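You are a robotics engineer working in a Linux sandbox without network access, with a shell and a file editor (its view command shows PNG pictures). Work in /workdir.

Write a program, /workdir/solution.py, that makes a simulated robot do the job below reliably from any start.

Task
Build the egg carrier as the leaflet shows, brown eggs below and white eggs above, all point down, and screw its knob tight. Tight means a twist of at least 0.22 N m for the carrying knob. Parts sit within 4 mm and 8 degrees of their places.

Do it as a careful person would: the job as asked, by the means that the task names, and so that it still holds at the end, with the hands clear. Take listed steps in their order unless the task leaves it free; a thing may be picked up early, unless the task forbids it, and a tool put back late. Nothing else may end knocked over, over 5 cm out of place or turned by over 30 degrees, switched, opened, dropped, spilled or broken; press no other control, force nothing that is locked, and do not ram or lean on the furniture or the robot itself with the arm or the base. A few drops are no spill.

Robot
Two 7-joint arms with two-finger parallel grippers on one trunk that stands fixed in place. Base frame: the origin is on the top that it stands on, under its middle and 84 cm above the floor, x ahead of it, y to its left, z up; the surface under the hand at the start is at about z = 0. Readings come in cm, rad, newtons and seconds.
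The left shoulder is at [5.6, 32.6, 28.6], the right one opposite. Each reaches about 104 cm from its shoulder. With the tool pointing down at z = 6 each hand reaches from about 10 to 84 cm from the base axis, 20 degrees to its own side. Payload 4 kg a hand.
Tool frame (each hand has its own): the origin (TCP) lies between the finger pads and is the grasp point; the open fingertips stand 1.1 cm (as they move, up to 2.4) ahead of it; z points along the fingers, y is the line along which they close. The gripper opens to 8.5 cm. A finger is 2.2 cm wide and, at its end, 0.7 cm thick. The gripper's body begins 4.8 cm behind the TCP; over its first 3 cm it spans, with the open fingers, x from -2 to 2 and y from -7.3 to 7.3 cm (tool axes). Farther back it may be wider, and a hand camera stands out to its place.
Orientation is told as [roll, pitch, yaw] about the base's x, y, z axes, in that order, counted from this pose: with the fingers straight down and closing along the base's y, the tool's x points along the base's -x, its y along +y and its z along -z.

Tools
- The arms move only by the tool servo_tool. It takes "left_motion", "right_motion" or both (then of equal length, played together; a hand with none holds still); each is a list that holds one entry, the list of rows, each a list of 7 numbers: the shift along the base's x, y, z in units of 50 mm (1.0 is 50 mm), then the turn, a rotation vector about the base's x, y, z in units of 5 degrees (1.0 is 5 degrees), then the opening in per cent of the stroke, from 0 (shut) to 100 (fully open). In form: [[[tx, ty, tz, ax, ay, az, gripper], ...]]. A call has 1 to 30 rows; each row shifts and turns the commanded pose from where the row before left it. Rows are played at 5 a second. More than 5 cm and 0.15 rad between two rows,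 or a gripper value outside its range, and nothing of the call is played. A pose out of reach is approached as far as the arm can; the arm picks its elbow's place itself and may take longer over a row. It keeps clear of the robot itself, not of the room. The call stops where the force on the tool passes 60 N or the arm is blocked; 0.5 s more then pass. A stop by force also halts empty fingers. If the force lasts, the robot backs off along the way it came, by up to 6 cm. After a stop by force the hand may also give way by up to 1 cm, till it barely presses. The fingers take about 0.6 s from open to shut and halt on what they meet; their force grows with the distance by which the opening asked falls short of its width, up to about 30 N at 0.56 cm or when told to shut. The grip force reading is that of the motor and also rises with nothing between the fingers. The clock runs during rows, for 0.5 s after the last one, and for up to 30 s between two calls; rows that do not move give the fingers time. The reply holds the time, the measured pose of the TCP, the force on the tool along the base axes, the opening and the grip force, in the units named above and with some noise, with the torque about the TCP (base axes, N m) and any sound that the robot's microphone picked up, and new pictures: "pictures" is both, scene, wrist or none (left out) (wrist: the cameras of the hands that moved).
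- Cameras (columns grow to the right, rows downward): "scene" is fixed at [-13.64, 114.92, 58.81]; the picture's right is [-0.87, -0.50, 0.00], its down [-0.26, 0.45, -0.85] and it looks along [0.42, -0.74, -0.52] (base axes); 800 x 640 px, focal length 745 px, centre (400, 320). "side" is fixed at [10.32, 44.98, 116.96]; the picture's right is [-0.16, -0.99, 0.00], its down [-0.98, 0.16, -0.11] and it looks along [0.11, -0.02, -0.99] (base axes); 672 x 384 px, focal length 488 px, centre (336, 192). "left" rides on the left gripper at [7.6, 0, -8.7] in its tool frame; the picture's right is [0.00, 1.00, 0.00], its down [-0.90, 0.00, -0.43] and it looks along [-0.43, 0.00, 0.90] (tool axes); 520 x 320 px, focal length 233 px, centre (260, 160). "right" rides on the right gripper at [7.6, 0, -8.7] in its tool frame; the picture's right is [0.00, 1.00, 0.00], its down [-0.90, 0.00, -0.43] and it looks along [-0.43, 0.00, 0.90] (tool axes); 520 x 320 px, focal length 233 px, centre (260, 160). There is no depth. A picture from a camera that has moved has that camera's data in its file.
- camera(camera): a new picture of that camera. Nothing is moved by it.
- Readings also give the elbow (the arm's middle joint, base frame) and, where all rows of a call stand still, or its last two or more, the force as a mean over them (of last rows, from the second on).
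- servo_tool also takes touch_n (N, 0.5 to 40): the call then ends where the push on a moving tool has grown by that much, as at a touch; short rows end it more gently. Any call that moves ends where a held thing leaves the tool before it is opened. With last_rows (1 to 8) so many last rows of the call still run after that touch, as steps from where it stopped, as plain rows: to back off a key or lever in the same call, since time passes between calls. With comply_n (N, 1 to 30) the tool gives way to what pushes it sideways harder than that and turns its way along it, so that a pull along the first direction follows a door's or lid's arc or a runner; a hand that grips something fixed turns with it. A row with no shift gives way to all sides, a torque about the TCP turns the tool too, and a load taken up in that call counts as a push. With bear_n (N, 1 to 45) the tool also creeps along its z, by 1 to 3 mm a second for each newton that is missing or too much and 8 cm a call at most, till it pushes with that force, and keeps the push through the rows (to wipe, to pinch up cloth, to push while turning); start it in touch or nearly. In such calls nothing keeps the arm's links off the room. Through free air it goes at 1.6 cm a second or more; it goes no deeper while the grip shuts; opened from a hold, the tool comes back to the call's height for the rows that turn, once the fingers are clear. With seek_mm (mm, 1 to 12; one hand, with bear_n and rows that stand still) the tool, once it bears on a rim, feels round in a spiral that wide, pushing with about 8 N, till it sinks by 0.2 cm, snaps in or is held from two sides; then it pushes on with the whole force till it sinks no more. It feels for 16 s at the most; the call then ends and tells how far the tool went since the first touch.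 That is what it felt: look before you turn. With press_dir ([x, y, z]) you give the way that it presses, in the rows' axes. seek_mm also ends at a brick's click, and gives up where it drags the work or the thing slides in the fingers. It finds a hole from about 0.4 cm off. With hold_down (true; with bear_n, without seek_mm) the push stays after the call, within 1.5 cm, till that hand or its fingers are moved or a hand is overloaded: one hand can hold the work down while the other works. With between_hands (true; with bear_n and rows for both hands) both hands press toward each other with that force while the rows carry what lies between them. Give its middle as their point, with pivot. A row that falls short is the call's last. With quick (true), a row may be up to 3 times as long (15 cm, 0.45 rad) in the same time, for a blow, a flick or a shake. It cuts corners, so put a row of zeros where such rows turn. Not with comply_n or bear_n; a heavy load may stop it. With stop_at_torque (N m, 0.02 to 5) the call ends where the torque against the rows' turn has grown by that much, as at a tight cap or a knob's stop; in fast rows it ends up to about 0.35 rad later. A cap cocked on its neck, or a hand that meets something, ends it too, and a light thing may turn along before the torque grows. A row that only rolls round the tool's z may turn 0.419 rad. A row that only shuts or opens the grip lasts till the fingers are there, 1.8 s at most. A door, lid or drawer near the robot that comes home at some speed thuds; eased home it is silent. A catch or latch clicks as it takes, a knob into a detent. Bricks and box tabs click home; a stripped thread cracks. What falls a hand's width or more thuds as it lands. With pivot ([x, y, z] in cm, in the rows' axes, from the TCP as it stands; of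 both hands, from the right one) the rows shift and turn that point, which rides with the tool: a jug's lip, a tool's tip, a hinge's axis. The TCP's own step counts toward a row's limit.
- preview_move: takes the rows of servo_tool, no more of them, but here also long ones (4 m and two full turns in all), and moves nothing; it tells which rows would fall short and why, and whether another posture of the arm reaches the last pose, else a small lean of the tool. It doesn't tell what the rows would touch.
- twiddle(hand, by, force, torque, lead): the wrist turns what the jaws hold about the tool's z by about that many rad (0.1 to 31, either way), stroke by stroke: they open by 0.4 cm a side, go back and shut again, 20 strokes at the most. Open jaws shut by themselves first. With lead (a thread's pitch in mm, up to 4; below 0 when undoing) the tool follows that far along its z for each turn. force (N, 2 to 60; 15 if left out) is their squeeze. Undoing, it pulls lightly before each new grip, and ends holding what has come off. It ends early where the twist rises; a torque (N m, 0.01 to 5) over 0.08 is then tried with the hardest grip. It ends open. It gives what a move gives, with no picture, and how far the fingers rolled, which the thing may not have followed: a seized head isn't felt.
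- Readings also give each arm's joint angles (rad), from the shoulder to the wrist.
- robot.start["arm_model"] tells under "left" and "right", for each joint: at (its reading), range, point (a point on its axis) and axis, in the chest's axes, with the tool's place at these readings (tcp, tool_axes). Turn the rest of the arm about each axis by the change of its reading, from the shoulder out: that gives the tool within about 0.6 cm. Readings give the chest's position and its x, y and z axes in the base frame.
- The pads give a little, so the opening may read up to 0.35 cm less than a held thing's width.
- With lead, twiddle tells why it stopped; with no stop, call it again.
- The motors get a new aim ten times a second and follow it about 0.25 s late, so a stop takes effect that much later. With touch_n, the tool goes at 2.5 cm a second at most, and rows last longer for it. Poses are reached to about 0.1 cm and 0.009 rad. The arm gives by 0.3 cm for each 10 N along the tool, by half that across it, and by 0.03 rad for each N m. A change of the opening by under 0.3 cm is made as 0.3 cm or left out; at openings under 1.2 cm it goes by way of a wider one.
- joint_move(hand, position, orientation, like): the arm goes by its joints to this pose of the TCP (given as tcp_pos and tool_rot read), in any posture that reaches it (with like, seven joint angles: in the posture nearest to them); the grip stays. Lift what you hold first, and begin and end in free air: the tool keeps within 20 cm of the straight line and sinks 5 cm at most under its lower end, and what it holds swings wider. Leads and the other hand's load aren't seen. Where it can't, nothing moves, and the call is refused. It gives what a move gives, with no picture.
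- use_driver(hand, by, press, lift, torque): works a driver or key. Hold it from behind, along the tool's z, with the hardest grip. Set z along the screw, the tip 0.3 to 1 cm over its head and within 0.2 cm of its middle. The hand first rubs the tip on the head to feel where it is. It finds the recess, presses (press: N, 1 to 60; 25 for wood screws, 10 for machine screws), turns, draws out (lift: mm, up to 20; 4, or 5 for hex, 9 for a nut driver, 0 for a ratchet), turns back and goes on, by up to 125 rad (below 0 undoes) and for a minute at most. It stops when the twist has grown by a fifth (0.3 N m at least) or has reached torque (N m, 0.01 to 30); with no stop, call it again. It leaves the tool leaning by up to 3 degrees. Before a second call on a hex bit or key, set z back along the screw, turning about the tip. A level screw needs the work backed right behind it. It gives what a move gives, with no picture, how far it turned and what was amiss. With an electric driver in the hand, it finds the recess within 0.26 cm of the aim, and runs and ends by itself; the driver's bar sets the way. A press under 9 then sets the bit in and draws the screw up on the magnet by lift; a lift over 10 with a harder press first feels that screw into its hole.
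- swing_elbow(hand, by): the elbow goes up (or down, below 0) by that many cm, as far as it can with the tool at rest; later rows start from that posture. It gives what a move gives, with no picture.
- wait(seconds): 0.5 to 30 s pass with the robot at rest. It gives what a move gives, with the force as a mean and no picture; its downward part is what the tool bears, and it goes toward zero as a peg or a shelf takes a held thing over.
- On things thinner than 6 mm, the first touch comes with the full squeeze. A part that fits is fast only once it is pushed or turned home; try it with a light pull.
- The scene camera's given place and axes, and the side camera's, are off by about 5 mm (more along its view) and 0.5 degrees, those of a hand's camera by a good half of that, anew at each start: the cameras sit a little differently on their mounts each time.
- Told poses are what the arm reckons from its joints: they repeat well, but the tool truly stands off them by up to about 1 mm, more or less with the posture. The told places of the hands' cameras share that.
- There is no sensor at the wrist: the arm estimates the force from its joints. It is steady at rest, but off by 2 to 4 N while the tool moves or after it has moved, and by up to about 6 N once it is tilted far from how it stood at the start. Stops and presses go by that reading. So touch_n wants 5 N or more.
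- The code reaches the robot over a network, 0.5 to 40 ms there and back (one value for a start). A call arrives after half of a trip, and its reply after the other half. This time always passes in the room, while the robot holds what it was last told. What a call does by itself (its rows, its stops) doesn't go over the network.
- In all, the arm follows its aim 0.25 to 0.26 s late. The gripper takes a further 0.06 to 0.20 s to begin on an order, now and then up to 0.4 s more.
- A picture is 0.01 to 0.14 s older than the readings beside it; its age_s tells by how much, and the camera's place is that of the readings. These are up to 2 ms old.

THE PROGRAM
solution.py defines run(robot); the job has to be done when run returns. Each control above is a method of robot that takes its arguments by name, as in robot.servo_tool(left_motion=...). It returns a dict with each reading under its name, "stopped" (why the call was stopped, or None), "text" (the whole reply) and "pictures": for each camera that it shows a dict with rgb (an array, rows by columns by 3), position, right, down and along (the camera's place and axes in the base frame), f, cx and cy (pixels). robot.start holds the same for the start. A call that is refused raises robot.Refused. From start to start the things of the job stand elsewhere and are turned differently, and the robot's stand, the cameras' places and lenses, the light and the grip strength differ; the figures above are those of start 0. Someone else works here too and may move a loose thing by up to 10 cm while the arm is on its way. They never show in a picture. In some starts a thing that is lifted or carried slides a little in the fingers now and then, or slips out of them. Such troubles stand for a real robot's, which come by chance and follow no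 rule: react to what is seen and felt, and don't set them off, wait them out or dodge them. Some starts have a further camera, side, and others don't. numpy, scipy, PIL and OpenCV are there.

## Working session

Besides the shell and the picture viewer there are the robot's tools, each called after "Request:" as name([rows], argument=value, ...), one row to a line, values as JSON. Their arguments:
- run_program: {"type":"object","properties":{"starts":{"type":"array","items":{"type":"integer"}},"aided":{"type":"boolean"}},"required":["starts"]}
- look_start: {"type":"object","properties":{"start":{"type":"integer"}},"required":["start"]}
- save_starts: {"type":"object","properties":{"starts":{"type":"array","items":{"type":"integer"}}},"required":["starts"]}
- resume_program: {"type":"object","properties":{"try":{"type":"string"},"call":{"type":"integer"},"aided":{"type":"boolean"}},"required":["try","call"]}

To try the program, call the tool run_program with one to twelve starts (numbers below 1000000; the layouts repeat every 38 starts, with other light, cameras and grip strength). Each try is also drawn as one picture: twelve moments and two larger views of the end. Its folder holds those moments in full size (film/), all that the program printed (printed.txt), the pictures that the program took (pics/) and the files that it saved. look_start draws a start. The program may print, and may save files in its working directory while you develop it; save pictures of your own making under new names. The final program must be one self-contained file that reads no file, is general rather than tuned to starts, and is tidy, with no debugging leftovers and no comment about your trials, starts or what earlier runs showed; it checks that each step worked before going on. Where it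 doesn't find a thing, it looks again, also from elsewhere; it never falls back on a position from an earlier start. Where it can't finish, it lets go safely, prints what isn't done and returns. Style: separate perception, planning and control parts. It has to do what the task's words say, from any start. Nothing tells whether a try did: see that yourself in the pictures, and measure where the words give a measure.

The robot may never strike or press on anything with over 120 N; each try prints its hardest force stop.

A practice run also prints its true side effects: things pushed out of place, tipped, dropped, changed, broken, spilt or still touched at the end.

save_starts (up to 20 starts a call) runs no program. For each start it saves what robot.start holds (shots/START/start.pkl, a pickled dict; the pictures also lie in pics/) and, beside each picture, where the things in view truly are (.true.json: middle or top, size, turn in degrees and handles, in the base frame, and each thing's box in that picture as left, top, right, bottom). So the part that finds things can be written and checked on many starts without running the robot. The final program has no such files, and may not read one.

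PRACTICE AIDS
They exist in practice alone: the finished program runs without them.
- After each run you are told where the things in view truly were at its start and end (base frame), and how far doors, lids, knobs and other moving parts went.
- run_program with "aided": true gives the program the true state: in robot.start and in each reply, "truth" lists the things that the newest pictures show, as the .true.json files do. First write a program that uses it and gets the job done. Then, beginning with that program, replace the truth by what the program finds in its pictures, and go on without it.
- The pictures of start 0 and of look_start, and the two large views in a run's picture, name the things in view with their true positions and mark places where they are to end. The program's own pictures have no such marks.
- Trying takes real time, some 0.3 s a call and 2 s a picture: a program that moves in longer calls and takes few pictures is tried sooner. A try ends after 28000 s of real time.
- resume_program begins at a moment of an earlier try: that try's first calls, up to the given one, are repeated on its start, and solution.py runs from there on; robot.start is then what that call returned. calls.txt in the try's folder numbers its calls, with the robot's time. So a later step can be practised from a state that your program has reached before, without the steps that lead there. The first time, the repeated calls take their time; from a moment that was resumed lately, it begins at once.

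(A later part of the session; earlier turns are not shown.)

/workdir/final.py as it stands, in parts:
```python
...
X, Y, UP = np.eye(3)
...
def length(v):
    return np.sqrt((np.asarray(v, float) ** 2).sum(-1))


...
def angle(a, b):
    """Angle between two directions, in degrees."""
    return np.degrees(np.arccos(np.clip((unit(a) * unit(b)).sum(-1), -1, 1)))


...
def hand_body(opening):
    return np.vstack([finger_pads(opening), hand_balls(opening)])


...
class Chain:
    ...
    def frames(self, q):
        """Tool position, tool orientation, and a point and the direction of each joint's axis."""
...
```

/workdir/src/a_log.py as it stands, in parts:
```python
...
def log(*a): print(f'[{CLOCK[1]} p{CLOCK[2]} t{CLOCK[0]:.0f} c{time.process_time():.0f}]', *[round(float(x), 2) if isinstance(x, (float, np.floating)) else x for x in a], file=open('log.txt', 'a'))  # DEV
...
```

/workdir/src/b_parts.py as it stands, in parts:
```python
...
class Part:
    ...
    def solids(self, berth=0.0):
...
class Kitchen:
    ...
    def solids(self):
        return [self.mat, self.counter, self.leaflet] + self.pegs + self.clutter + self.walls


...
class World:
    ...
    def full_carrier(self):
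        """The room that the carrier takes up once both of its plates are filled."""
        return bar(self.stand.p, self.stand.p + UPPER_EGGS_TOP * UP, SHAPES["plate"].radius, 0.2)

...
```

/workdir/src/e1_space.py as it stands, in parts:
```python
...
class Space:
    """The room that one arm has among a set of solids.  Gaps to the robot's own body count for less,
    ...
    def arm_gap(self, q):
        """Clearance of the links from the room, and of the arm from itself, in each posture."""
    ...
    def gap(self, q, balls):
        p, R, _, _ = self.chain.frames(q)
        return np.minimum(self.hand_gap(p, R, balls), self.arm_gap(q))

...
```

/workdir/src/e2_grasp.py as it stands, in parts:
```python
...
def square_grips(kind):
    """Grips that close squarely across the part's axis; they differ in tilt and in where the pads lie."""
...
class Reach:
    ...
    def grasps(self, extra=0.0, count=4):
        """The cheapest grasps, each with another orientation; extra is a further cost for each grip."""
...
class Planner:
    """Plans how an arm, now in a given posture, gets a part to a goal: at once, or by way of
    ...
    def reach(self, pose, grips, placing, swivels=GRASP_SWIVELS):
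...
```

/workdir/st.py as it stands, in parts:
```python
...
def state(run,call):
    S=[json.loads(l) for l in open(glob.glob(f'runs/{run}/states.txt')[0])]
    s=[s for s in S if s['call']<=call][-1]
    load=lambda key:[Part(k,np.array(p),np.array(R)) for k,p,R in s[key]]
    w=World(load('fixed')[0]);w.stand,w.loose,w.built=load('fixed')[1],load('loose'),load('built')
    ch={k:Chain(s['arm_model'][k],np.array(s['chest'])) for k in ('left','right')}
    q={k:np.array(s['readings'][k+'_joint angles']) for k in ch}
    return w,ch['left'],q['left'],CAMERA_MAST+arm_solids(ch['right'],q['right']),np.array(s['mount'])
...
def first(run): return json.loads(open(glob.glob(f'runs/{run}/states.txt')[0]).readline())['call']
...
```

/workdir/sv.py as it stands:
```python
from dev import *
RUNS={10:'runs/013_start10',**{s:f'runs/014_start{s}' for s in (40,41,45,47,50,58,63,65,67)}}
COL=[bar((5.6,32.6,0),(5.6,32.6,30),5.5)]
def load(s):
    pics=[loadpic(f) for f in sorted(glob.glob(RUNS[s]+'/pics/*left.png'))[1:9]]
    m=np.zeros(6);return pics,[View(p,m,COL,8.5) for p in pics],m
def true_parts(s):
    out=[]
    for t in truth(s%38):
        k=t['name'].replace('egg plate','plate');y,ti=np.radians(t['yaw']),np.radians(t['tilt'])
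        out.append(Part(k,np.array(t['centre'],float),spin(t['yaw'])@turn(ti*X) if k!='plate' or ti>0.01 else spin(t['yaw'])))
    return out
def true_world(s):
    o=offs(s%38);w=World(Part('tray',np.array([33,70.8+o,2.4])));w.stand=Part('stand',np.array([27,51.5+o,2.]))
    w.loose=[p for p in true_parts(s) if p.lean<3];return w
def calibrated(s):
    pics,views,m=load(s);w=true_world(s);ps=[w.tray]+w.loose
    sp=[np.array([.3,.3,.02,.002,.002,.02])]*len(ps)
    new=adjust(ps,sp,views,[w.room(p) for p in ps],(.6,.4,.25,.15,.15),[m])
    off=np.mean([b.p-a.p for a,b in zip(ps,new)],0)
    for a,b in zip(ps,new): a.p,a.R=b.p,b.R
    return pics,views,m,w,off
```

```bash
cd /workdir && for s in 292 295; do echo "#### $s"; grep -n -B9 -A6 -E "SLIPPED|!!TEXT" runs/026_start$s/log.txt | cut -c1-220 | head -60; done
```

```text
#### 292
178-[352 p64 t610 c77]   hover tool lean 7.6 q [-1.76  0.48 -0.92  1.79  0.28  1.05  1.28]
179-[357 p65 t618 c77]   built white egg [27.05 66.69 12.35] lean 3.0 (err [ 0.05 -0.11  0.15] true 3) off [ 0.04  0.01 -0.15] presence 0.86 1
180-[357 p65 t618 c77] == PLACE white egg [26.95 56.08 12.51]
181-[357 p65 t618 c78]   options [3.62]
182-[357 p65 t618 c78]   take white egg [41.95 74.55  4.72] lean 0.2 (err [-0.05 -0.15  0.12] true 0) 4 to goal
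183-[360 p66 t623 c79]   slid tray [33.   80.56  2.45] by [ 0.02 -0.    0.  ] presence 0.87
184-[360 p66 t623 c79]   locate white egg [41.98 74.57  4.69] lean 0.1 (err [-0.02 -0.13  0.09] true 0) moved [-0.01 -0.   -0.03] presence 0.91
185-[363 p67 t628 c79]   locate white egg [42.02 74.57  4.68] lean 0.0 (err [ 0.02 -0.13  0.08] true 0) moved [ 0.04 -0.   -0.03] presence 0.74
186-[364 p67 t629 c79]   gripped 4.29 tool lean 22.52 q [-1.43  0.84 -0.61  1.72  0.22  0.48  0.85]
187:[366 p67 t633 c79]   !!TEXT heard: crash
188-[366 p67 t633 c79]     arm [40.67 69.39 16.22] [ 0.09  0.48 -0.15] F [0.6, 0.9, 1.2] T [-0.03  0.1  -0.04] w 3.87 | stopped (left hand): the held thing left the tool; the commanded pose is now the measured one 
189-[366 p67 t633 c79]   loose in hand 3.87 3.88 stopped (left hand): the held thing left the tool; the commanded pose is now the measured one
190:[367 p67 t634 c79]   SLIPPED [40.67 69.38 16.21] 3.58
191-[367 p67 t634 c79]   LOST [40.67 69.38 16.21]
192-[380 p70 t653 c81]   slid tray [33.04 80.61  2.45] by [ 0.04  0.05 -0.  ] presence 0.84
193-[380 p70 t653 c82] doubt white egg [40.14 68.75  3.55] lean 94.2 0.34
194-[394 p73 t677 c85] doubt white egg [43.03 68.29  3.54] lean 110.0 0.24
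195-[412 p76 t706 c86] found 13.0 [] missing ['white egg']
196-[430 p79 t739 c88]   slid tray [33.04 80.59  2.45] by [ 0.   -0.02 -0.  ] presence 0.84
#### 295
36-[76 p14 t157 c35]     arm [27.17 32.25  5.8 ] [0.03 0.   0.8 ] F [2.5, 0.0, 0.9] T [ 0.37  0.27 -0.51] w 1.93 | stopped in row 8 touch, as far along as the tool got 
37-[77 p14 t158 c35]     arm [27.17 32.26  5.8 ] [0.03 0.01 0.8 ] F [2.7, 0.0, 0.6] T [ 0.32  0.31 -0.54] w 1.93 | stopped in row 4 touch, as far along as the tool got 
38-[77 p14 t158 c35]   seated -0.0 tool off plan [ 0.01  0.03 -0.01]
39-[80 p15 t163 c35]   built short spacer [27.02 31.45  3.64] lean 0.0 (err [ 0.12 -0.05  0.04] true 0) off [0. 0. 0.] presence 0.5 1
40-[80 p15 t163 c36] == CLEAR WAY brown egg [12.59 28.85  2.06] lean 85.0 (err [-0.01  0.05 -0.04] true 85)
41-[98 p18 t191 c38]   examined brown egg [12.61 28.82  2.11] lean 83.1 (err [0.01 0.02 0.01] true 85) was [12.59 28.85  2.06] 84.99 presence 0.8 misfit 0.29
42-[98 p18 t191 c46]   options [11.38 11.44 11.56 11.95]
43-[98 p18 t191 c46]   take brown egg [12.61 28.82  2.11] lean 83.1 (err [0.01 0.02 0.01] true 85) 4 to brown egg [35.03  6.97  3.52] lean 80.0
44-[103 p18 t213 c50]   !!PRESS hardest press of base, trunk or arm so far: 65 N
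45:[103 p18 t213 c50]   !!TEXT the left upper arm leant on something, up to 66 N
46-[103 p18 t213 c50]     arm [-8.27 27.09 33.74] [ 0.28  0.76 -0.45] F [-1.8, -2.2, 0.0] T [ 0.21 -0.23 -0.39] w 2.83 | stopped (left hand): the arm was blocked (upper arm on something outside); the commanded pose is no
47-[103 p18 t213 c50]   no way 4 [ 0.62  1.26 -1.62  2.24 -0.18  1.24  2.39] [-0.48  1.62 -1.65  2.24  0.65  1.67  1.54]
48:[104 p18 t215 c51]   !!TEXT the left forearm leant on something, up to 39 N
49-[104 p18 t215 c51]     arm [-8.66 26.81 33.31] [1.24 1.85 1.04] F [-2.2, -0.4, 0.5] T [-0.01 -0.26 -0.23] w 2.83 | stopped (left hand): the arm was blocked; the commanded pose is now the measured one 
50-[104 p18 t215 c51]   no way 4 [ 0.62  1.28 -1.65  2.24 -0.15  1.22  2.37] [-0.48  1.55 -1.71  2.32  0.68  1.62  1.49]
51:[105 p18 t217 c51]   !!TEXT the left forearm leant on something, up to 12 N
52-[113 p18 t233 c51]     refused [-0.42  1.37 -1.72  2.29  0.65  1.49 -1.26] [-0.47  1.48 -1.79  2.4   0.71  1.56 -1.72]
53-[113 p18 t233 c51]   no way 4 [-0.42  1.37 -1.72  2.29  0.65  1.49 -1.26] [-0.47  1.48 -1.79  2.4   0.71  1.56 -1.72]
54-[114 p18 t234 c51]     refused [-0.43  1.36 -1.7   2.29  0.67  1.47 -1.46] [-0.47  1.48 -1.79  2.4   0.71  1.56 -1.72]
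55-[114 p18 t234 c52]   no way 2 [-0.43  1.36 -1.7   2.29  0.67  1.47 -1.46] [-0.47  1.48 -1.79  2.4   0.71  1.56 -1.72]
56-[115 p18 t235 c52]     refused [-0.44  1.35 -1.69  2.3   0.68  1.46 -1.54] [-0.47  1.48 -1.79  2.4   0.71  1.56 -1.72]
57-[115 p18 t235 c52]   no way 2 [-0.44  1.35 -1.69  2.3   0.68  1.46 -1.54] [-0.47  1.48 -1.79  2.4   0.71  1.56 -1.72]
--
98-[196 p30 t387 c67] == PLACE brown egg [31.63 28.83  6.19]
99-[196 p30 t387 c69]   options [3.13]
100-[196 p30 t387 c69]   take brown egg [24.04 44.75  4.66] lean 0.1 (err [ 0.04 -0.05  0.06] true 0) 4 to goal
101-[198 p31 t390 c69]   slid tray [32.99 50.79  2.42] by [-0.04  0.02 -0.  ] presence 0.72
102-[198 p31 t390 c69]   locate brown egg [24.01 44.71  4.65] lean 0.1 (err [ 0.01 -0.09  0.05] true 0) moved [-0.   -0.04 -0.02] presence 0.78
103-[201 p32 t395 c69]   locate brown egg [23.98 44.71  4.64] lean 0.0 (err [-0.02 -0.09  0.04] true 0) moved [-0.03 -0.02 -0.02] presence 0.86
104-[202 p32 t396 c69]   gripped 4.23 tool lean 22.69 q [-0.76  0.55 -0.01  2.24 -0.16  0.74 -0.15]
105-[203 p32 t398 c69]     arm [24.17 45.01 13.12] [ 0.    0.01 -0.32] F [1.5, -0.1, -2.9] T [ 0.11  0.33 -0.18] w 3.85 | stopped in row 5 (left hand): the held thing left the tool; the commanded pose is now the measured
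106-[203 p32 t398 c69]   loose in hand 3.85 3.88 stopped in row 5 (left hand): the held thing left the tool; the commanded pose is now the measured one
107:[204 p32 t399 c69]   SLIPPED [24.18 45.02 13.11] 3.57
108-[204 p32 t399 c69]   LOST [24.18 45.02 13.11]
109-[220 p35 t423 c71]   slid tray [33.08 50.74  2.42] by [ 0.08 -0.05  0.  ] presence 0.79
110-[220 p35 t423 c71] found 13.0 ['brown egg [24.19 44.57  4.74] lean 22.4 (err [-0.01 -0.13  0.04] true 25)'] missing []
111-[220 p35 t423 c71] == PLACE brown egg [31.63 28.83  6.19]
112-[220 p35 t423 c72]   options [3.63]
113-[220 p35 t423 c72]   take brown egg [30.08 50.69  4.67] lean 0.1 (err [ 0.08 -0.11  0.07] true 0) 4 to goal
--
163-[349 p57 t636 c91]   examined brown egg [24.23 44.59  4.69] lean 22.3 (err [ 0.03 -0.01 -0.01] true 24) was [24.22 44.56  4.74] 22.4 presence 0.78 misfit 0.3
164-[349 p57 t636 c99]   options [7.8]
165-[349 p57 t636 c99]   take brown egg [24.23 44.59  4.69] lean 22.3 (err [ 0.03 -0.01 -0.01] true 24) 4 to goal
166-[354 p58 t652 c99]   slid tray [33.07 50.73  2.42] by [-0.05  0.01  0.  ] presence 0.85
167-[354 p58 t652 c99]   locate brown egg [24.21 44.55  4.7 ] lean 22.1 (err [ 0.01 -0.05  0.  ] true 24) moved [ 0.01 -0.01  0.01] presence 0.8
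168-[357 p59 t658 c99]   locate brown egg [24.2  44.54  4.69] lean 22.8 (err [-0.   -0.06 -0.01] true 24) moved [-0.01 -0.02 -0.  ] presence 0.85
169-[358 p59 t659 c99]   gripped 4.23 tool lean 11.86 q [-1.23  0.82 -1.19  2.37  1.    0.99 -2.6 ]
170-[359 p59 t660 c99]     arm [24.58 44.79 11.96] [ 0.05 -0.02 -1.69] F [-0.1, -0.9, -3.7] T [ 0.28  0.09 -0.18] w 3.92 | stopped in row 4 (left hand): the held thing left the tool; the commanded pose is now the measure
171-[359 p59 t660 c99]   loose in hand 3.92 3.88 stopped in row 4 (left hand): the held thing left the tool; the commanded pose is now the measured one
172:[360 p59 t661 c99]   SLIPPED [24.54 44.79 11.99] 3.64
173-[360 p59 t661 c99]   LOST [24.54 44.79 11.99]
174-[382 p62 t698 c101]   slid tray [33.11 50.74  2.42] by [0.04 0.01 0.  ] presence 0.86
175-[382 p62 t698 c101] found 13.0 ['brown egg [24.07 44.55  4.75] lean 18.8 (err [ 0.07 -0.05  0.05] true 18)'] missing []
176-[382 p62 t698 c101] == PLACE brown egg [27.02 26.15  6.19]
177-[393 p65 t716 c102]   examined brown egg [24.06 44.56  4.69] lean 17.5 (err [ 0.06 -0.04 -0.01] true 18) was [24.07 44.55  4.75] 18.8 presence 0.76 misfit 0.3
178-[393 p65 t716 c110]   options [8.36]
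--
227-[498 p83 t898 c126] == PLACE white egg [22.43 34.1  12.59]
228-[498 p83 t898 c127]   options [4.71]
229-[498 p83 t898 c127]   take white egg [36.06 44.74  4.7 ] lean 0.2 (err [ 0.06 -0.06  0.1 ] true 0) 4 to goal
```

```bash
cd /workdir && sed -n 57,75p runs/026_start295/log.txt | cut -c1-200; echo ...; grep -n -E "SLIPPED|!!TEXT|== PLACE|CLEAR" runs/026_start295/log.txt | cut -c1-120 | tail -22; n=$(grep -n "crash" runs/026_start295/log.txt | head -1 | cut -d: -f1); sed -n "$((n-12)),$((n+3))p" runs/026_start295/log.txt | cut -c1-220
```

```text
[115 p18 t235 c52]   no way 2 [-0.44  1.35 -1.69  2.3   0.68  1.46 -1.54] [-0.47  1.48 -1.79  2.4   0.71  1.56 -1.72]
[116 p18 t236 c52]     refused [-0.44  1.35 -1.68  2.3   0.68  1.46 -1.57] [-0.47  1.48 -1.79  2.4   0.71  1.56 -1.72]
[116 p18 t236 c52]   no way 2 [-0.44  1.35 -1.68  2.3   0.68  1.46 -1.57] [-0.47  1.48 -1.79  2.4   0.71  1.56 -1.72]
[122 p18 t249 c53]     refused [-0.3   1.54 -1.61  2.16  0.65  1.67  0.95] [-0.29  1.63 -1.63  2.22  0.64  1.73  1.25]
[123 p18 t253 c53]     arm [13.19 28.15 11.7 ] [ 0.14 -0.26  0.03] F [0.9, -2.5, -0.3] T [ 0.29  0.01 -0.32] w 2.83 | None 
[123 p18 t253 c53]   no way 2 [-0.29  1.66 -1.67  2.21  0.64  1.75  1.18] [-0.29  1.63 -1.63  2.22  0.64  1.73  1.25]
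[124 p18 t254 c53]     refused [-0.27  1.64 -1.64  2.18  0.65  1.73  1.21] [-0.29  1.63 -1.63  2.22  0.64  1.73  1.25]
[126 p19 t256 c53]   locate brown egg [12.6  28.77  2.12] lean 83.0 (err [ 0.   -0.03  0.02] true 85) moved [-0.01 -0.05  0.01] presence 0.79
[129 p20 t262 c53]   locate brown egg [12.63 28.79  2.11] lean 83.2 (err [ 0.03 -0.01  0.01] true 85) moved [ 0.02 -0.02 -0.  ] presence 0.82
[130 p20 t263 c53]   gripped 4.23 tool lean 53.54 q [-0.3   1.77 -1.43  2.19  0.89  1.69  1.33]
[137 p20 t281 c59]     refused [ 1.06  0.11 -1.55  2.17  0.51  1.23 -0.74] [ 1.13 -0.4  -1.36  2.11  0.46  1.33 -1.04]
[145 p21 t303 c59]   in hand brown egg [35.01  6.8  10.3 ] lean 81.9 (err [ 0.01  0.   -0.3 ] true 96) slid [-0.32  0.06  0.04] [ 4.4  -1.67  0.77] presence 0.9 misfit 0.16 0.47
[145 p21 t303 c59]   hover tool lean 54.93 q [ 1.26  0.89  0.02  1.62  0.66  1.41 -2.69]
[149 p21 t310 c62] == PLACE plate [27.02 31.45  5.74]
[149 p21 t310 c63]   options [4.54]
[149 p21 t310 c63]   take plate [20.75  2.25  2.49] lean 0.2 yaw 49.0 (err [ 0.05 -0.05 -0.01] true 0 yaw 49.0) 4 to goal
[157 p22 t328 c64]   locate plate [20.7   2.27  2.51] lean 0.1 yaw 48.9 (err [-0.   -0.03  0.01] true 0 yaw 49.0) moved [-0.06  0.02  0.02] presence 0.86
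[160 p23 t333 c64]   locate plate [20.71  2.26  2.54] lean 0.1 yaw 48.9 (err [ 0.01 -0.04  0.04] true 0 yaw 49.0) moved [-0.03  0.    0.04] presence 0.82
[161 p23 t334 c64]   gripped 2.2 tool lean 37.7 q [ 1.05  0.93 -0.02  1.53 -0.04  1.34 -0.07]
...
111:[220 p35 t423 c71] == PLACE brown egg [31.63 28.83  6.19]
123:[243 p39 t460 c74] == PLACE brown egg [22.41 28.84  6.19]
136:[271 p43 t504 c77] == PLACE brown egg [31.61 34.1   6.19]
149:[292 p47 t538 c79] == PLACE brown egg [27.02 36.75  6.19]
162:[335 p54 t614 c91] == PLACE brown egg [27.02 26.15  6.19]
172:[360 p59 t661 c99]   SLIPPED [24.54 44.79 11.99] 3.64
176:[382 p62 t698 c101] == PLACE brown egg [27.02 26.15  6.19]
196:[444 p73 t808 c114] == PLACE long spacer [27.02 31.45  8.94]
211:[471 p78 t854 c122] == PLACE plate [27.02 31.45 12.14]
227:[498 p83 t898 c126] == PLACE white egg [22.43 34.1  12.59]
236:[511 p85 t921 c128]   SLIPPED [35.84 45.42 13.33] 3.53
240:[531 p88 t953 c130] == PLACE white egg [22.43 34.1  12.59]
252:[557 p92 t998 c132] == PLACE white egg [31.61 28.79 12.59]
265:[580 p96 t1034 c135] == PLACE white egg [22.43 28.8  12.59]
277:[606 p100 t1076 c137] == PLACE white egg [31.6  34.11 12.59]
289:[627 p104 t1110 c140] == PLACE white egg [26.96 36.75 12.59]
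298:[670 p110 t1197 c156] == PLACE white egg [26.96 36.75 12.59]
305:[695 p115 t1250 c170]   !!TEXT heard: crash
308:[696 p115 t1251 c170]   SLIPPED [ 25.21 -14.73  11.84] 3.64
323:[902 p152 t1615 c209] == PLACE white egg [26.96 36.75 12.59]
339:[1083 p189 t1936 c253] == PLACE white egg [26.96 36.75 12.59]
353:[1116 p196 t1984 c255] == PLACE white egg [27.02 26.15 12.59]
[652 p108 t1168 c155]   locate white egg [57.1  54.26  2.36] lean 114.2 (err [-0.   -0.04  0.06] true 114) moved [ 0.02  0.04 -0.05] presence 0.83
[655 p109 t1173 c155]   locate white egg [57.09 54.26  2.34] lean 114.4 (err [-0.01 -0.04  0.04] true 114) moved [ 0.    0.03 -0.05] presence 0.81
[656 p109 t1174 c155]   gripped 5.28 tool lean 40.34 q [-1.05  0.96 -0.67  2.11 -0.2  -0.4   1.  ]
[666 p110 t1190 c156]   in hand white egg [ 24.64 -15.65  10.78] lean 114.0 (err [ 0.04 -0.05 -0.02] true 114) slid [-0.13 -0.08  0.13] [ 0.    0.   -0.01] presence 0.78 misfit 0.32 0.32
[666 p110 t1190 c156]   hover tool lean 6.62 q [ 0.92  0.8  -0.62  1.47  0.61  1.1   1.93]
[670 p110 t1197 c156] == PLACE white egg [26.96 36.75 12.59]
[681 p113 t1213 c157]   examined white egg [ 24.53 -16.     3.72] lean 106.7 (err [0.03 0.   0.02] true 107) was [ 24.53 -15.53   3.76] 113.96 presence 0.84 misfit 0.22
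[681 p113 t1213 c170]   options [8.1]
[681 p113 t1213 c170]   take white egg [ 24.53 -16.     3.72] lean 106.7 (err [0.03 0.   0.02] true 107) 4 to goal
[690 p114 t1242 c170]   locate white egg [ 24.54 -16.     3.69] lean 106.7 (err [ 0.04  0.   -0.01] true 107) moved [ 0.01  0.   -0.03] presence 0.83
[693 p115 t1247 c170]   locate white egg [ 24.53 -16.     3.69] lean 106.4 (err [ 0.03 -0.   -0.01] true 107) moved [ 0.   -0.01 -0.02] presence 0.79
[694 p115 t1248 c170]   gripped 4.2 tool lean 39.31 q [ 0.72  0.81 -0.14  1.97 -1.36  0.56  2.5 ]
[695 p115 t1250 c170]   !!TEXT heard: crash
[695 p115 t1250 c170]     arm [ 25.21 -14.74  11.83] [ 0.01 -0.   -0.01] F [2.8, -1.4, -2.3] T [ 0.32  0.43 -0.57] w 3.92 | stopped in row 5 (left hand): the held thing left the tool; the commanded pose is now the measur
[695 p115 t1250 c170]   loose in hand 3.92 3.88 stopped in row 5 (left hand): the held thing left the tool; the commanded pose is now the measured one
[696 p115 t1251 c170]   SLIPPED [ 25.21 -14.73  11.84] 3.64
```

```bash
cd /workdir && for d in runs/02[13456]*; do n=$(grep -c SLIPPED $d/log.txt); echo -n "${d##*start}:$n "; done; echo; cat > t58.py <<'E'
import glob,re,numpy as np
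for d in sorted(glob.glob('runs/02[13456]*')):
    L=open(d+'/log.txt').read().split('\n');g=None;picks=0;kind=''
    for i,l in enumerate(L):
        if ' take ' in l: kind=' '.join(l.split(' take ')[1].split('[')[0].split());pos=l.split(' take ')[1].split('[')[1].split(']')[0]
        if 'gripped' in l: g=l;picks+=1
        if 'SLIPPED' in l:
            t0=int(re.search(r' t(\d+)',g)[1]);t1=int(re.search(r' t(\d+)',l)[1]);c0=int(re.match(r'\[(\d+)',g)[1]);c1=int(re.match(r'\[(\d+)',l)[1])
            crash=any('crash' in x for x in L[i-4:i+1])
            print(d[5:],picks,kind,'['+pos+']','->',l.split('SLIPPED')[1],'dt',t1-t0,'calls',c1-c0,'lean',re.search(r'lean ([\d.]+)',g)[1],'CRASH'*crash)
E
python t58.py
```

```text
114:0 115:0 116:1 121:0 123:2 124:2 126:4 128:0 131:0 134:0 143:2 146:0 155:0 160:0 171:0 173:0 175:1 177:0 178:0 179:0 183:0 187:1 188:0 189:0 195:0 196:1 201:0 203:0 205:0 206:0 208:0 212:0 214:0 218:0 220:0 223:0 215:0 221:0 224:0 228:0 229:0 230:0 235:0 237:0 238:0 241:0 245:1 248:0 266:1 268:0 269:0 270:0 274:0 278:0 280:0 285:0 291:2 292:1 295:4 302:0 
021_start116 2 plate [27.7  -3.57  2.48] ->  [27.29 19.72 26.93] 0.0 stopped (left hand): the held thing left the tool; the commanded pose is now the measured one dt 5 calls 3 lean 45.26 
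021_start123 7 brown egg [24.04 76.73  4.64] ->  [24.23 76.68 13.22] 3.89 stopped in row 5 (left hand): the held thing left the tool; the commanded pose is now the measured one dt 2 calls 1 lean 15.01 
021_start123 11 plate [19.09 -2.07  2.51] ->  [19.63 -1.83 10.25] 0.0 stopped in row 4 (left hand): the held thing left the tool; the commanded pose is now the measured one dt 1 calls 1 lean 37.7 
021_start124 13 white egg [35.97 44.76  4.68] ->  [35.69 45.33 13.32] 3.81 stopped in row 5 (left hand): the held thing left the tool; the commanded pose is now the measured one dt 2 calls 1 lean 37.59 
021_start124 22 lid [42.6  29.06  2.52] ->  [42.28 28.44  9.9 ] 0.0 stopped in row 4 (left hand): the held thing left the tool; the commanded pose is now the measured one dt 1 calls 1 lean 37.41 
021_start126 2 plate [24.57 14.85  2.48] ->  [24.59 15.24 12.95] 0.0 stopped (left hand): the held thing left the tool; the commanded pose is now the measured one dt 4 calls 2 lean 44.92 
021_start126 5 brown egg [30.03 54.85  4.65] ->  [29.78 54.91 13.55] 3.89 stopped in row 5 (left hand): the held thing left the tool; the commanded pose is now the measured one dt 2 calls 1 lean 15.13 
021_start126 8 brown egg [24.03 60.85  4.65] ->  [23.79 61.1  13.47] 3.76 stopped in row 5 (left hand): the held thing left the tool; the commanded pose is now the measured one dt 1 calls 1 lean 22.46 
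021_start126 21 long spacer [37.21 -6.85  3.51] ->  [37.16 -6.34 11.09] 0.0 stopped in row 5 (left hand): the held thing left the tool; the commanded pose is now the measured one dt 1 calls 1 lean 30.2 
021_start143 3 brown egg [29.25 17.87  4.22] ->  [29.34 17.18 13.08] 3.88 stopped in row 5 (left hand): the held thing left the tool; the commanded pose is now the measured one dt 2 calls 1 lean 37.47 CRASH
021_start143 8 brown egg [12.55 28.93  2.04] ->  [28.98 -2.59 12.99] 4.0 None dt 26 calls 7 lean 46.31 
023_start175 14 white egg [42.15 70.75  4.68] ->  [41.59 67.47 17.16] 3.56 dt 4 calls 3 lean 22.69 
023_start187 10 plate [ 39.32 -10.48   2.47] ->  [39.72 -1.29 19.36] 0.0 dt 3 calls 2 lean 30.2 
024_start196 11 white egg [38.47 41.55  4.26] ->  [38.45 40.76 11.06] 3.6 dt 2 calls 2 lean 44.92 
025_start245 8 brown egg [ 3.7  44.12  2.11] ->  [ 3.24 44.21 11.26] 3.6 dt 3 calls 2 lean 51.22 CRASH
026_start266 14 white egg [46.56 51.29  4.25] ->  [46.13 51.49 12.76] 3.59 dt 3 calls 2 lean 29.91 
026_start291 13 white egg [35.7  70.54  4.66] ->  [35.68 70.6  13.24] 3.6 dt 2 calls 2 lean 15.01 
026_start291 16 white egg [35.64 76.41  4.6 ] ->  [35.4  76.21 12.77] 3.64 dt 3 calls 2 lean 15.01 
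026_start292 12 white egg [41.95 74.55  4.72] ->  [40.67 69.38 16.21] 3.58 dt 5 calls 3 lean 22.52 CRASH
026_start295 5 brown egg [24.04 44.75  4.66] ->  [24.18 45.02 13.11] 3.57 dt 3 calls 2 lean 22.69 
026_start295 10 brown egg [24.23 44.59  4.69] ->  [24.54 44.79 11.99] 3.64 dt 2 calls 2 lean 11.86 
026_start295 14 white egg [36.06 44.74  4.7 ] ->  [35.84 45.42 13.33] 3.53 dt 3 calls 2 lean 37.82 
026_start295 20 white egg [ 24.53 -16.     3.72] ->  [ 25.21 -14.73  11.84] 3.64 dt 3 calls 2 lean 39.31 CRASH
```

```bash
cd /workdir && cat > t59.py <<'E'
from st import *
run='026_start295';w,ch,q,fx,m=state(run,80);sp=Space(ch,w.solids()+fx)
print('origin',w.kitchen.origin)
for mv in map(json.loads,open(f'runs/{run}/moves.txt')):
    if 98<mv['call']<126:
        g=np.array(mv['got']);p,R,pts,_=ch.frames(g);b=np.array(mv['b']);pb,Rb,ptb,_=ch.frames(b)
        print(mv['call'],g.round(2),'want',b.round(2),'el',pts[0,3].round(),ptb[0,3].round(),'wr',pts[0,5].round(),'tcp',p[0].round(),'gap',sp.arm_gap(g[None]).round(1),sp.gap(g[None],hand_body(2.8)).round(1),round(mv['dt'],1),str(mv['stopped'])[:50])
E
python t59.py; grep -n "CLEAR" runs/026*/log.txt | cut -c1-150; ls runs/026_start295/film
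```

```text
origin [27.03 31.47  0.  ]
99 [ 0.5   0.66 -1.25  2.21  0.37  1.28  2.56] want [ 0.5   0.65 -1.23  2.21  0.36  1.27  2.59] el [29. 22. 62.] [28. 22. 63.] wr [12.  3. 43.] tcp [ 8. 19. 17.] gap [3.] [3.] 13.9 None
100 [ 0.71  0.81 -1.65  2.17  0.39  1.45  2.35] want [ 0.7   0.8  -1.64  2.17  0.38  1.45  2.37] el [30. 14. 58.] [30. 15. 58.] wr [ 2.  4. 48.] tcp [ 2. 20. 21.] gap [2.2] [2.2] 1.8 None
101 [ 0.91  0.96 -2.05  2.12  0.4   1.62  2.16] want [ 0.91  0.96 -2.05  2.12  0.4   1.62  2.16] el [28.  7. 53.] [28.  7. 53.] wr [-3.  9. 54.] tcp [-2. 21. 26.] gap [2.2] [2.2] 1.7 None
102 [ 0.8   1.3  -2.    2.19  0.25  1.39  2.  ] want [ 0.8   1.31 -2.01  2.19  0.25  1.39  1.99] el [35.  5. 40.] [35.  5. 40.] wr [ 4.  4. 46.] tcp [-6. 26. 28.] gap [0.6] [0.6] 1.6 None
103 [ 0.62  1.26 -1.62  2.24 -0.18  1.24  2.39] want [ 0.69  1.67 -1.97  2.25  0.1   1.16  1.82] el [39. 11. 42.] [39.  7. 25.] wr [ 9.  2. 38.] tcp [-8. 27. 34.] gap [-3.6] [-3.6] 3.0 stopped (left hand): the arm was blocked (upper ar
104 [ 0.62  1.28 -1.65  2.24 -0.16  1.22  2.37] want [ 0.59  1.4  -1.73  2.26 -0.04  1.12  2.32] el [39. 11. 41.] [41. 11. 37.] wr [ 9.  2. 38.] tcp [-9. 27. 33.] gap [-3.] [-3.] 1.7 stopped (left hand): the arm was blocked; the comm
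105 [ 0.57  1.38 -1.71  2.25 -0.09  1.15  2.14] want [ 0.56  1.37 -1.71  2.25 -0.1   1.15  2.14] el [41. 12. 37.] [41. 12. 38.] wr [11.  2. 38.] tcp [-9. 25. 33.] gap [-0.2] [-0.2] 2.2 None
106 [ 0.43  1.43 -1.77  2.24 -0.02  1.17  1.7 ] want [ 0.43  1.43 -1.77  2.24 -0.02  1.17  1.7 ] el [44. 17. 35.] [44. 17. 35.] wr [16.  3. 38.] tcp [-7. 23. 33.] gap [1.9] [1.9] 2.0 None
107 [ 0.29  1.47 -1.82  2.23  0.04  1.19  1.28] want [ 0.29  1.48 -1.83  2.23  0.05  1.19  1.26] el [46. 22. 34.] [47. 22. 33.] wr [21.  5. 38.] tcp [-5. 21. 32.] gap [1.1] [1.1] 1.9 None
108 [ 0.14  1.51 -1.87  2.22  0.1   1.21  0.86] want [ 0.15  1.53 -1.89  2.22  0.12  1.21  0.83] el [48. 28. 32.] [48. 28. 31.] wr [25.  8. 39.] tcp [-3. 19. 31.] gap [1.6] [1.6] 2.0 None
109 [ 0.02  1.47 -1.83  2.22  0.22  1.29  0.44] want [ 0.03  1.5  -1.87  2.22  0.24  1.3   0.39] el [48. 34. 34.] [48. 33. 32.] wr [28. 10. 39.] tcp [ 1. 19. 27.] gap [3.] [3.] 1.9 None
110 [-0.1   1.44 -1.82  2.21  0.35  1.38 -0.03] want [-0.08  1.48 -1.86  2.21  0.38  1.4  -0.09] el [47. 38. 35.] [48. 38. 33.] wr [30. 12. 39.] tcp [ 5. 19. 23.] gap [3.] [3.] 2.1 None
111 [-0.21  1.42 -1.8   2.2   0.49  1.46 -0.49] want [-0.2   1.47 -1.86  2.2   0.51  1.49 -0.56] el [46. 43. 36.] [47. 42. 33.] wr [33. 15. 39.] tcp [10. 20. 19.] gap [2.5] [2.5] 2.1 None
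112 [-0.33  1.39 -1.78  2.19  0.63  1.53 -0.96] want [-0.31  1.46 -1.85  2.19  0.65  1.58 -1.04] el [45. 48. 37.] [45. 47. 34.] wr [35. 18. 39.] tcp [16. 21. 15.] gap [1.5] [1.5] 2.1 None
113 [-0.42  1.37 -1.72  2.29  0.65  1.49 -1.26] want [-0.4   1.44 -1.79  2.29  0.67  1.55 -1.34] el [43. 51. 38.] [44. 50. 35.] wr [33. 21. 38.] tcp [14. 25. 13.] gap [0.4] [0.4] 1.5 None
114 [-0.43  1.36 -1.7   2.29  0.67  1.47 -1.46] want [-0.42  1.43 -1.77  2.29  0.69  1.53 -1.53] el [43. 51. 38.] [44. 51. 35.] wr [33. 21. 37.] tcp [15. 25. 13.] gap [0.] [0.] 1.5 None
115 [-0.44  1.35 -1.69  2.3   0.68  1.46 -1.54] want [-0.42  1.43 -1.76  2.29  0.7   1.53 -1.62] el [43. 51. 38.] [43. 51. 35.] wr [33. 21. 37.] tcp [15. 25. 12.] gap [-0.2] [-0.2] 1.2 None
116 [-0.44  1.35 -1.68  2.3   0.68  1.46 -1.57] want [-0.43  1.43 -1.75  2.3   0.7   1.52 -1.66] el [43. 51. 38.] [43. 51. 35.] wr [33. 21. 37.] tcp [15. 25. 12.] gap [-0.4] [-0.4] 1.1 None
117 [-0.41  1.43 -1.72  2.26  0.69  1.54 -1.19] want [-0.41  1.39 -1.69  2.26  0.68  1.51 -1.16] el [44. 51. 35.] [43. 51. 37.] wr [34. 21. 36.] tcp [15. 25. 12.] gap [2.9] [2.9] 2.6 None
118 [-0.39  1.37 -1.63  2.22  0.66  1.51 -0.67] want [-0.38  1.43 -1.69  2.22  0.68  1.56 -0.74] el [44. 50. 37.] [44. 50. 35.] wr [35. 20. 36.] tcp [16. 24. 12.] gap [0.7] [0.7] 2.2 None
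119 [-0.36  1.46 -1.67  2.18  0.68  1.59 -0.3 ] want [-0.36  1.48 -1.69  2.18  0.68  1.61 -0.32] el [45. 49. 34.] [45. 49. 33.] wr [36. 19. 35.] tcp [16. 24. 12.] gap [3.] [3.] 1.8 None
120 [-0.32  1.54 -1.72  2.14  0.69  1.67  0.07] want [-0.33  1.52 -1.7   2.14  0.68  1.65  0.09] el [45. 48. 30.] [45. 48. 31.] wr [37. 17. 34.] tcp [17. 24. 12.] gap [3.] [3.] 1.8 None
121 [-0.31  1.52 -1.66  2.1   0.67  1.67  0.56] want [-0.3   1.56 -1.7   2.11  0.68  1.7   0.51] el [46. 47. 31.] [46. 47. 30.] wr [39. 16. 34.] tcp [17. 23. 12.] gap [3.] [3.] 2.2 None
122 [-0.3   1.54 -1.61  2.16  0.65  1.67  0.95] want [-0.3   1.58 -1.64  2.16  0.66  1.7   0.91] el [46. 47. 30.] [46. 47. 29.] wr [37. 17. 32.] tcp [15. 26. 12.] gap [3.] [2.9] 1.8 None
124 [-0.27  1.64 -1.64  2.18  0.65  1.73  1.21] want [-0.27  1.64 -1.64  2.18  0.64  1.73  1.21] el [46. 45. 26.] [46. 46. 26.] wr [36. 16. 30.] tcp [14. 27. 12.] gap [3.] [1.4] 1.0 None
runs/026_start295/log.txt:40:[80 p15 t163 c36] == CLEAR WAY brown egg [12.59 28.85  2.06] lean 85.0 (err [-0.01  0.05 -0.04] true 85)
00_0s.png
01_48s.png
02_124s.png
03_205s.png
04_320s.png
05_491s.png
06_808s.png
07_996s.png
08_1228s.png
09_1513s.png
10_1861s.png
11_2217s.png
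```

```bash
cd /workdir && cat > t60.py <<'E'
from st import *
import pickle
rows=[]
for run in sorted(glob.glob('runs/02[3456]*')):
    run=run[5:]
    try: w,ch,q,fx,m=state(run,first(run))
    except: continue
    mv=[x for x in map(json.loads,open(f'runs/{run}/moves.txt')) if x['side']=='left']
    a,b,g=(np.array([x[k] for x in mv]) for k in ('a','b','got'))
    pb,Rb,ptb,_=ch.frames(b);pg,Rg,ptg,_=ch.frames(g);dev=length(ptb[:,3]-ptg[:,3])
    sp=Space(ch,w.kitchen.solids()+fx)
    gg=sp.arm_gap(g);gb=sp.arm_gap(b)
    for k in range(len(mv)): rows.append((run,mv[k]['call'],dev[k],a[k],b[k],g[k],pb[k],angle(Rb[k,:,2],-UP),ptb[k,3],ptg[k,3],gb[k],gg[k],mv[k]['dt']))
pickle.dump(rows,open('t60.pkl','wb'))
d=np.array([r[2] for r in rows]);print(len(d),[(t,(d>t).sum()) for t in (1,2,3,4,6,10)])
for r in sorted(rows,key=lambda r:-r[2])[:30]: print(r[0][-3:],r[1],round(r[2],1),r[4],'tcp',r[6].round(),'lean',round(r[7]),'el',r[8].round(),r[9].round(),'gap',round(r[10],1),round(r[11],1),round(r[12],1))
print('worst gaps');
for r in sorted(rows,key=lambda r:r[11])[:12]: print(r[0][-3:],r[1],round(r[2],1),r[4],'tcp',r[6].round(),'lean',round(r[7]),'el',r[8].round(),r[9].round(),'gap',round(r[10],1),round(r[11],1),round(r[12],1))
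L=np.array([r[7] for r in rows]);print([(t,(L>t).sum()) for t in (60,65,70,75,80)])
E
python t60.py
```

```text
18349 [(1, np.int64(4329)), (2, np.int64(855)), (3, np.int64(65)), (4, np.int64(14)), (6, np.int64(10)), (10, np.int64(3))]
235 196 32.1 [ 1.73 -1.31  0.32  1.66  0.16  1.61 -1.78] tcp [19. 33. 55.] lean 65 el [13. 73. 40.] [-9. 59. 58.] gap 3.0 3.0 4.2
230 675 23.5 [ 1.08 -1.83  1.17  1.52  0.47  1.49 -1.97] tcp [32. 65. 26.] lean 83 el [-12.  70.  18.] [-12.  69.  42.] gap 1.8 1.9 3.9
295 103 17.3 [ 0.69  1.67 -1.97  2.25  0.1   1.16  1.82] tcp [-9. 26. 34.] lean 85 el [39.  7. 25.] [39. 11. 42.] gap 1.1 -3.6 3.0
187 617 9.4 [ 0.8  -1.74  1.28  2.11  0.92  0.65 -0.45] tcp [36. 67. 27.] lean 79 el [-22.  63.  22.] [-24.  62.  31.] gap 3.0 2.9 3.0
280 536 8.7 [-1.65 -1.67 -1.13  1.26 -0.45  1.47  1.97] tcp [50. 10. 30.] lean 81 el [ 8. -9. 24.] [ 6. -9. 32.] gap 1.6 2.1 2.1
187 328 7.4 [ 0.98  0.49 -0.02  1.56  0.43  1.43  0.78] tcp [38.  7. 24.] lean 30 el [18. 17. 66.] [19. 11. 62.] gap 2.9 3.0 1.6
224 552 6.9 [ 1.66 -1.63  0.89  2.27  1.41  1.11 -2.28] tcp [49. 39. 28.] lean 60 el [10. 75. 26.] [ 6. 75. 32.] gap 3.0 3.0 1.4
187 628 6.6 [ 1.79 -1.67  0.98  2.25  0.5   1.16  0.81] tcp [28. 23. 29.] lean 67 el [16. 74. 25.] [13. 75. 31.] gap 3.0 3.0 2.1
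229 601 6.6 [ 1.79 -1.67  0.97  2.25  0.52  1.17  0.82] tcp [28. 23. 29.] lean 67 el [16. 74. 25.] [13. 74. 31.] gap 3.0 3.0 2.2
175 412 6.1 [-1.    0.28 -0.13  1.96 -0.37  0.61 -1.28] tcp [41. 63. 21.] lean 23 el [12. 43. 69.] [15. 48. 67.] gap 3.0 3.0 1.8
295 104 5.0 [ 0.59  1.4  -1.73  2.26 -0.04  1.12  2.32] tcp [-10.  25.  32.] lean 80 el [41. 11. 37.] [39. 11. 41.] gap 0.7 -3.0 1.7
160 602 4.6 [-1.71  1.51 -1.82  1.6   0.21  1.41 -1.32] tcp [39. 49. 33.] lean 77 el [-1. 74. 32.] [-2. 74. 36.] gap 3.0 3.0 3.2
183 1071 4.0 [-2.74  0.86  2.43  1.74 -0.18  1.94  1.37] tcp [-3. 20. 41.] lean 22 el [-24.  44.  56.] [-21.  46.  58.] gap 3.0 3.0 1.6
268 448 4.0 [ 1.36  0.62  0.58  1.74 -0.17  1.07  0.84] tcp [32.  3. 13.] lean 15 el [12.  9. 63.] [12. 12. 65.] gap 3.0 3.0 1.7
215 221 3.8 [ 1.08 -1.51  0.83  2.16  0.75  1.94  0.16] tcp [15. 53. 19.] lean 18 el [-13.  70.  32.] [-15.  69.  35.] gap 3.0 3.0 1.6
248 448 3.8 [-1.01  1.24 -1.41  2.18 -1.12 -1.73  0.92] tcp [50. 59. 12.] lean 45 el [26. 67. 43.] [26. 66. 46.] gap 3.0 3.0 1.6
291 229 3.7 [ 1.08 -1.51  0.82  2.17  0.74  1.94  0.17] tcp [15. 53. 19.] lean 18 el [-13.  70.  31.] [-15.  69.  34.] gap 3.0 3.0 1.6
248 447 3.7 [-1.35  1.1  -1.56  2.25 -1.25 -1.49  1.04] tcp [44. 63. 16.] lean 41 el [13. 69. 48.] [13. 68. 52.] gap 3.0 3.0 1.6
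206 495 3.6 [-2.05 -0.56 -0.91  2.01 -0.37  1.37  2.2 ] tcp [25. 47. 31.] lean 8 el [16. 12. 64.] [13. 14. 65.] gap 3.0 3.0 1.8
280 511 3.6 [-1.72 -1.1  -0.93  2.06 -0.52  1.59  2.25] tcp [27. 31. 26.] lean 23 el [11. -4. 47.] [ 9. -3. 50.] gap 3.0 3.0 1.5
241 76 3.6 [-1.79 -0.59 -0.86  2.13 -0.8   1.27  2.67] tcp [37. 37. 30.] lean 22 el [10. 10. 63.] [ 8. 12. 65.] gap 3.0 3.0 2.0
235 652 3.5 [-2.02 -0.55 -0.85  2.   -0.33  1.33  2.25] tcp [25. 49. 32.] lean 12 el [15. 13. 64.] [12. 14. 66.] gap 3.0 3.0 1.8
223 554 3.5 [-2.2  -0.58 -1.13  2.11 -0.4   1.11  2.63] tcp [27. 51. 26.] lean 15 el [19. 13. 63.] [16. 15. 65.] gap 3.0 3.0 1.9
183 1070 3.5 [-2.7   0.79  2.08  1.91 -0.12  1.71  1.24] tcp [-2. 18. 34.] lean 31 el [-22.  45.  58.] [-19.  45.  60.] gap 3.0 3.0 1.6
208 313 3.5 [-1.99 -0.6  -0.94  2.24 -0.56  1.03  2.37] tcp [29. 47. 25.] lean 17 el [15. 11. 63.] [12. 12. 65.] gap 3.0 3.0 1.6
189 673 3.4 [-1.87 -0.56 -0.82  2.19 -0.21  1.02  2.46] tcp [22. 52. 29.] lean 23 el [12. 11. 64.] [ 9. 13. 65.] gap 3.0 3.0 1.6
237 532 3.4 [-2.04 -0.55 -0.87  2.   -0.35  1.37  1.93] tcp [25. 48. 32.] lean 10 el [15. 13. 64.] [13. 14. 66.] gap 3.0 3.0 1.8
214 549 3.4 [-2.14 -0.34 -1.17  1.96 -0.2   1.24  2.4 ] tcp [27. 51. 30.] lean 8 el [13. 20. 68.] [11. 22. 69.] gap 3.0 3.0 1.2
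223 565 3.4 [-2.41 -0.27 -1.35  1.93 -0.27  1.28  2.46] tcp [27. 52. 29.] lean 0 el [14. 24. 69.] [11. 26. 70.] gap 3.0 3.0 1.4
206 518 3.4 [-1.85 -0.61 -0.77  2.13 -0.34  1.09  2.64] tcp [26. 50. 31.] lean 23 el [12.  9. 63.] [ 9. 11. 64.] gap 3.0 3.0 1.6
worst gaps
295 103 17.3 [ 0.69  1.67 -1.97  2.25  0.1   1.16  1.82] tcp [-9. 26. 34.] lean 85 el [39.  7. 25.] [39. 11. 42.] gap 1.1 -3.6 3.0
295 104 5.0 [ 0.59  1.4  -1.73  2.26 -0.04  1.12  2.32] tcp [-10.  25.  32.] lean 80 el [41. 11. 37.] [39. 11. 41.] gap 0.7 -3.0 1.7
155 662 0.7 [ 0.98  0.2   1.09  2.14 -0.07  0.83 -1.95] tcp [38. 35. 20.] lean 9 el [12. 26. 70.] [12. 27. 70.] gap -0.9 -0.8 2.4
295 116 3.3 [-0.43  1.43 -1.75  2.3   0.7   1.52 -1.66] tcp [15. 25. 12.] lean 37 el [43. 51. 35.] [43. 51. 38.] gap 2.8 -0.4 1.1
241 10 0.8 [-2.24 -0.77 -1.07  1.9  -0.61  1.61 -1.49] tcp [33. 41. 30.] lean 4 el [24.  9. 58.] [23. 10. 59.] gap -0.1 -0.2 2.3
295 105 0.4 [ 0.56  1.37 -1.71  2.25 -0.1   1.15  2.14] tcp [-9. 25. 33.] lean 82 el [41. 12. 38.] [41. 12. 37.] gap -0.6 -0.2 2.2
295 115 3.2 [-0.42  1.43 -1.76  2.29  0.7   1.53 -1.62] tcp [15. 25. 13.] lean 37 el [43. 51. 35.] [43. 51. 38.] gap 2.9 -0.2 1.2
208 506 2.3 [-1.56  0.98 -1.12  1.47  0.8   1.01 -2.76] tcp [42. 77. 14.] lean 15 el [ 6. 68. 53.] [ 7. 66. 54.] gap -0.1 -0.0 1.9
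295 114 3.2 [-0.42  1.43 -1.77  2.29  0.69  1.53 -1.53] tcp [15. 25. 13.] lean 38 el [44. 51. 35.] [43. 51. 38.] gap 3.0 0.0 1.5
295 113 3.0 [-0.4   1.44 -1.79  2.29  0.67  1.55 -1.34] tcp [14. 25. 13.] lean 38 el [44. 50. 35.] [43. 51. 38.] gap 3.0 0.4 1.5
292 502 0.2 [-0.96  0.41  0.01  0.94  0.12  1.69  2.77] tcp [32. 77. 43.] lean 9 el [15. 47. 67.] [15. 47. 67.] gap 0.4 0.5 1.7
196 485 1.8 [-1.1   1.05 -0.91  1.59  0.07  1.58 -1.21] tcp [35. 40. 17.] lean 58 el [22. 66. 50.] [22. 65. 51.] gap 1.0 0.5 16.2
[(60, np.int64(273)), (65, np.int64(150)), (70, np.int64(79)), (75, np.int64(40)), (80, np.int64(12))]
```

```bash
cd /workdir && cat > t61.py <<'E'
from st import *
run='026_start291'
S=[json.loads(l) for l in open(f'runs/{run}/states.txt')]
for n in (1,9,16):
    s=[s for s in S if len(s['built'])==n][0]
    w,ch,q,fx,m=state(run,s['call'])
    for p in w.loose:
        if p.kind=='long spacer' and p.lean>15:
            for env in ([],[w.full_carrier()]):
                pl=Planner(w,ch,q,fx+env,p);g=square_grips(p.kind);r=pl.reach(p,g,False)
                print(n,len(env),p.p,p.axis,np.isfinite(r.costs).sum(),r.costs.min().round(1),[(angle(x.R[:,2],-UP).round(),x.R[:,2].round(1),x.q.round(1)) for x in r.grasps(count=1)])
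E
python t61.py
```

```text
16 0 [15.69 41.53  0.98] [ 1.  0. -0.] 0 inf []
16 1 [15.69 41.53  0.98] [ 1.  0. -0.] 0 inf []
```

```bash
cd /workdir && sed -n 1,28p runs/026_start291/log.txt | cut -c1-170 | grep -v "egg"; grep -n -E "found|doubt" runs/026_start291/log.txt | cut -c1-220; grep -H "^.*mount" runs/02[3456]*/log.txt | grep -v "missing \[\]" | sed 's/mount.*missing//' | cut -c1-120
```

```text
[0 p0 t0 c1] tray [(0.31, array([33.43, 69.9 ,  2.4 ])), (0.33, array([33.41, 70.77,  2.4 ])), (0.54, array([32.83, 70.28,  2.4 ]))]
[47 p8 t77 c5] fixtures [32.95 70.59  2.38] 0.47 (array([26.87, 51.33,  2.  ]), np.float64(0.7545279528641723))
[58 p10 t96 c36] doubt long spacer [41.98 14.91  3.48] lean 48.6 0.3
[88 p13 t176 c40] mount [ 0.09  0.09  0.2  -0.21 -0.1  -0.12] missing ['long spacer']
[88 p13 t176 c40]     tray [32.85 70.8   2.45] lean 0.1 0.73
[88 p13 t176 c40]     stand [26.87 51.43  1.97] lean 0.1 0.8
[88 p13 t176 c40]     plate [38.4  16.45  2.47] lean 0.2 yaw 30.0 (err [-0.1  -0.05 -0.03] true 0 yaw 30.0) 0.86
[88 p13 t176 c40]     plate [20.57 -5.66  2.54] lean 0.1 yaw 12.7 (err [-0.13 -0.06  0.04] true 0 yaw 13.0) 0.77
[88 p13 t176 c40]     lid [40.8  48.37  2.48] lean 0.1 yaw 2.5 0.77
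[88 p13 t176 c40]     long spacer [22.62  7.84  3.5 ] lean 0.1 0.71
[88 p13 t176 c40]     short spacer [38.28 35.74  2.38] lean 0.0 (err [-0.12 -0.06 -0.02] true 0) 0.7
[88 p13 t176 c40]     knob [47.02  1.48  3.17] lean 0.1 0.63
[88 p13 t176 c40] == PLACE short spacer [26.87 51.43  3.57]
[88 p13 t176 c43]   options [4.41]
[88 p13 t176 c43]   take short spacer [38.28 35.74  2.38] lean 0.0 (err [-0.12 -0.06 -0.02] true 0) 4 to goal
[96 p14 t196 c43]   locate short spacer [38.32 35.69  2.4 ] lean 0.0 (err [-0.08 -0.11 -0.  ] true 0) moved [ 0.04 -0.06  0.02] presence 0.77
3:[58 p10 t96 c36] doubt long spacer [41.98 14.91  3.48] lean 48.6 0.3
207:[418 p75 t706 c87] found 13.0 ['white egg [35.71 70.53  4.62] lean 13.1 (err [-0.09 -0.07  0.02] true 13)'] missing ['long spacer']
209:[434 p78 t736 c93] doubt long spacer [23.84 76.59  4.93] lean 38.7 0.32
210:[446 p81 t756 c94] found 22.0 [] missing ['long spacer']
212:[478 p89 t809 c111] doubt long spacer [15.66 41.51  1.02] lean 90.0 (err [-0.14 -0.09  0.02] true 90) 0.48
213:[494 p92 t843 c113] found None ['long spacer [15.69 41.53  0.98] lean 90.0 (err [-0.11 -0.07 -0.02] true 90)'] missing []
252:[594 p108 t1009 c120] found 13.0 ['white egg [35.68 76.44  4.69] lean 0.1 (err [-0.12  0.04  0.09] true 9)'] missing []
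runs/025_start228/log.txt:[63 p10 t109 c40]  ['knob']
runs/026_start291/log.txt:[88 p13 t176 c40]  ['long spacer']
```

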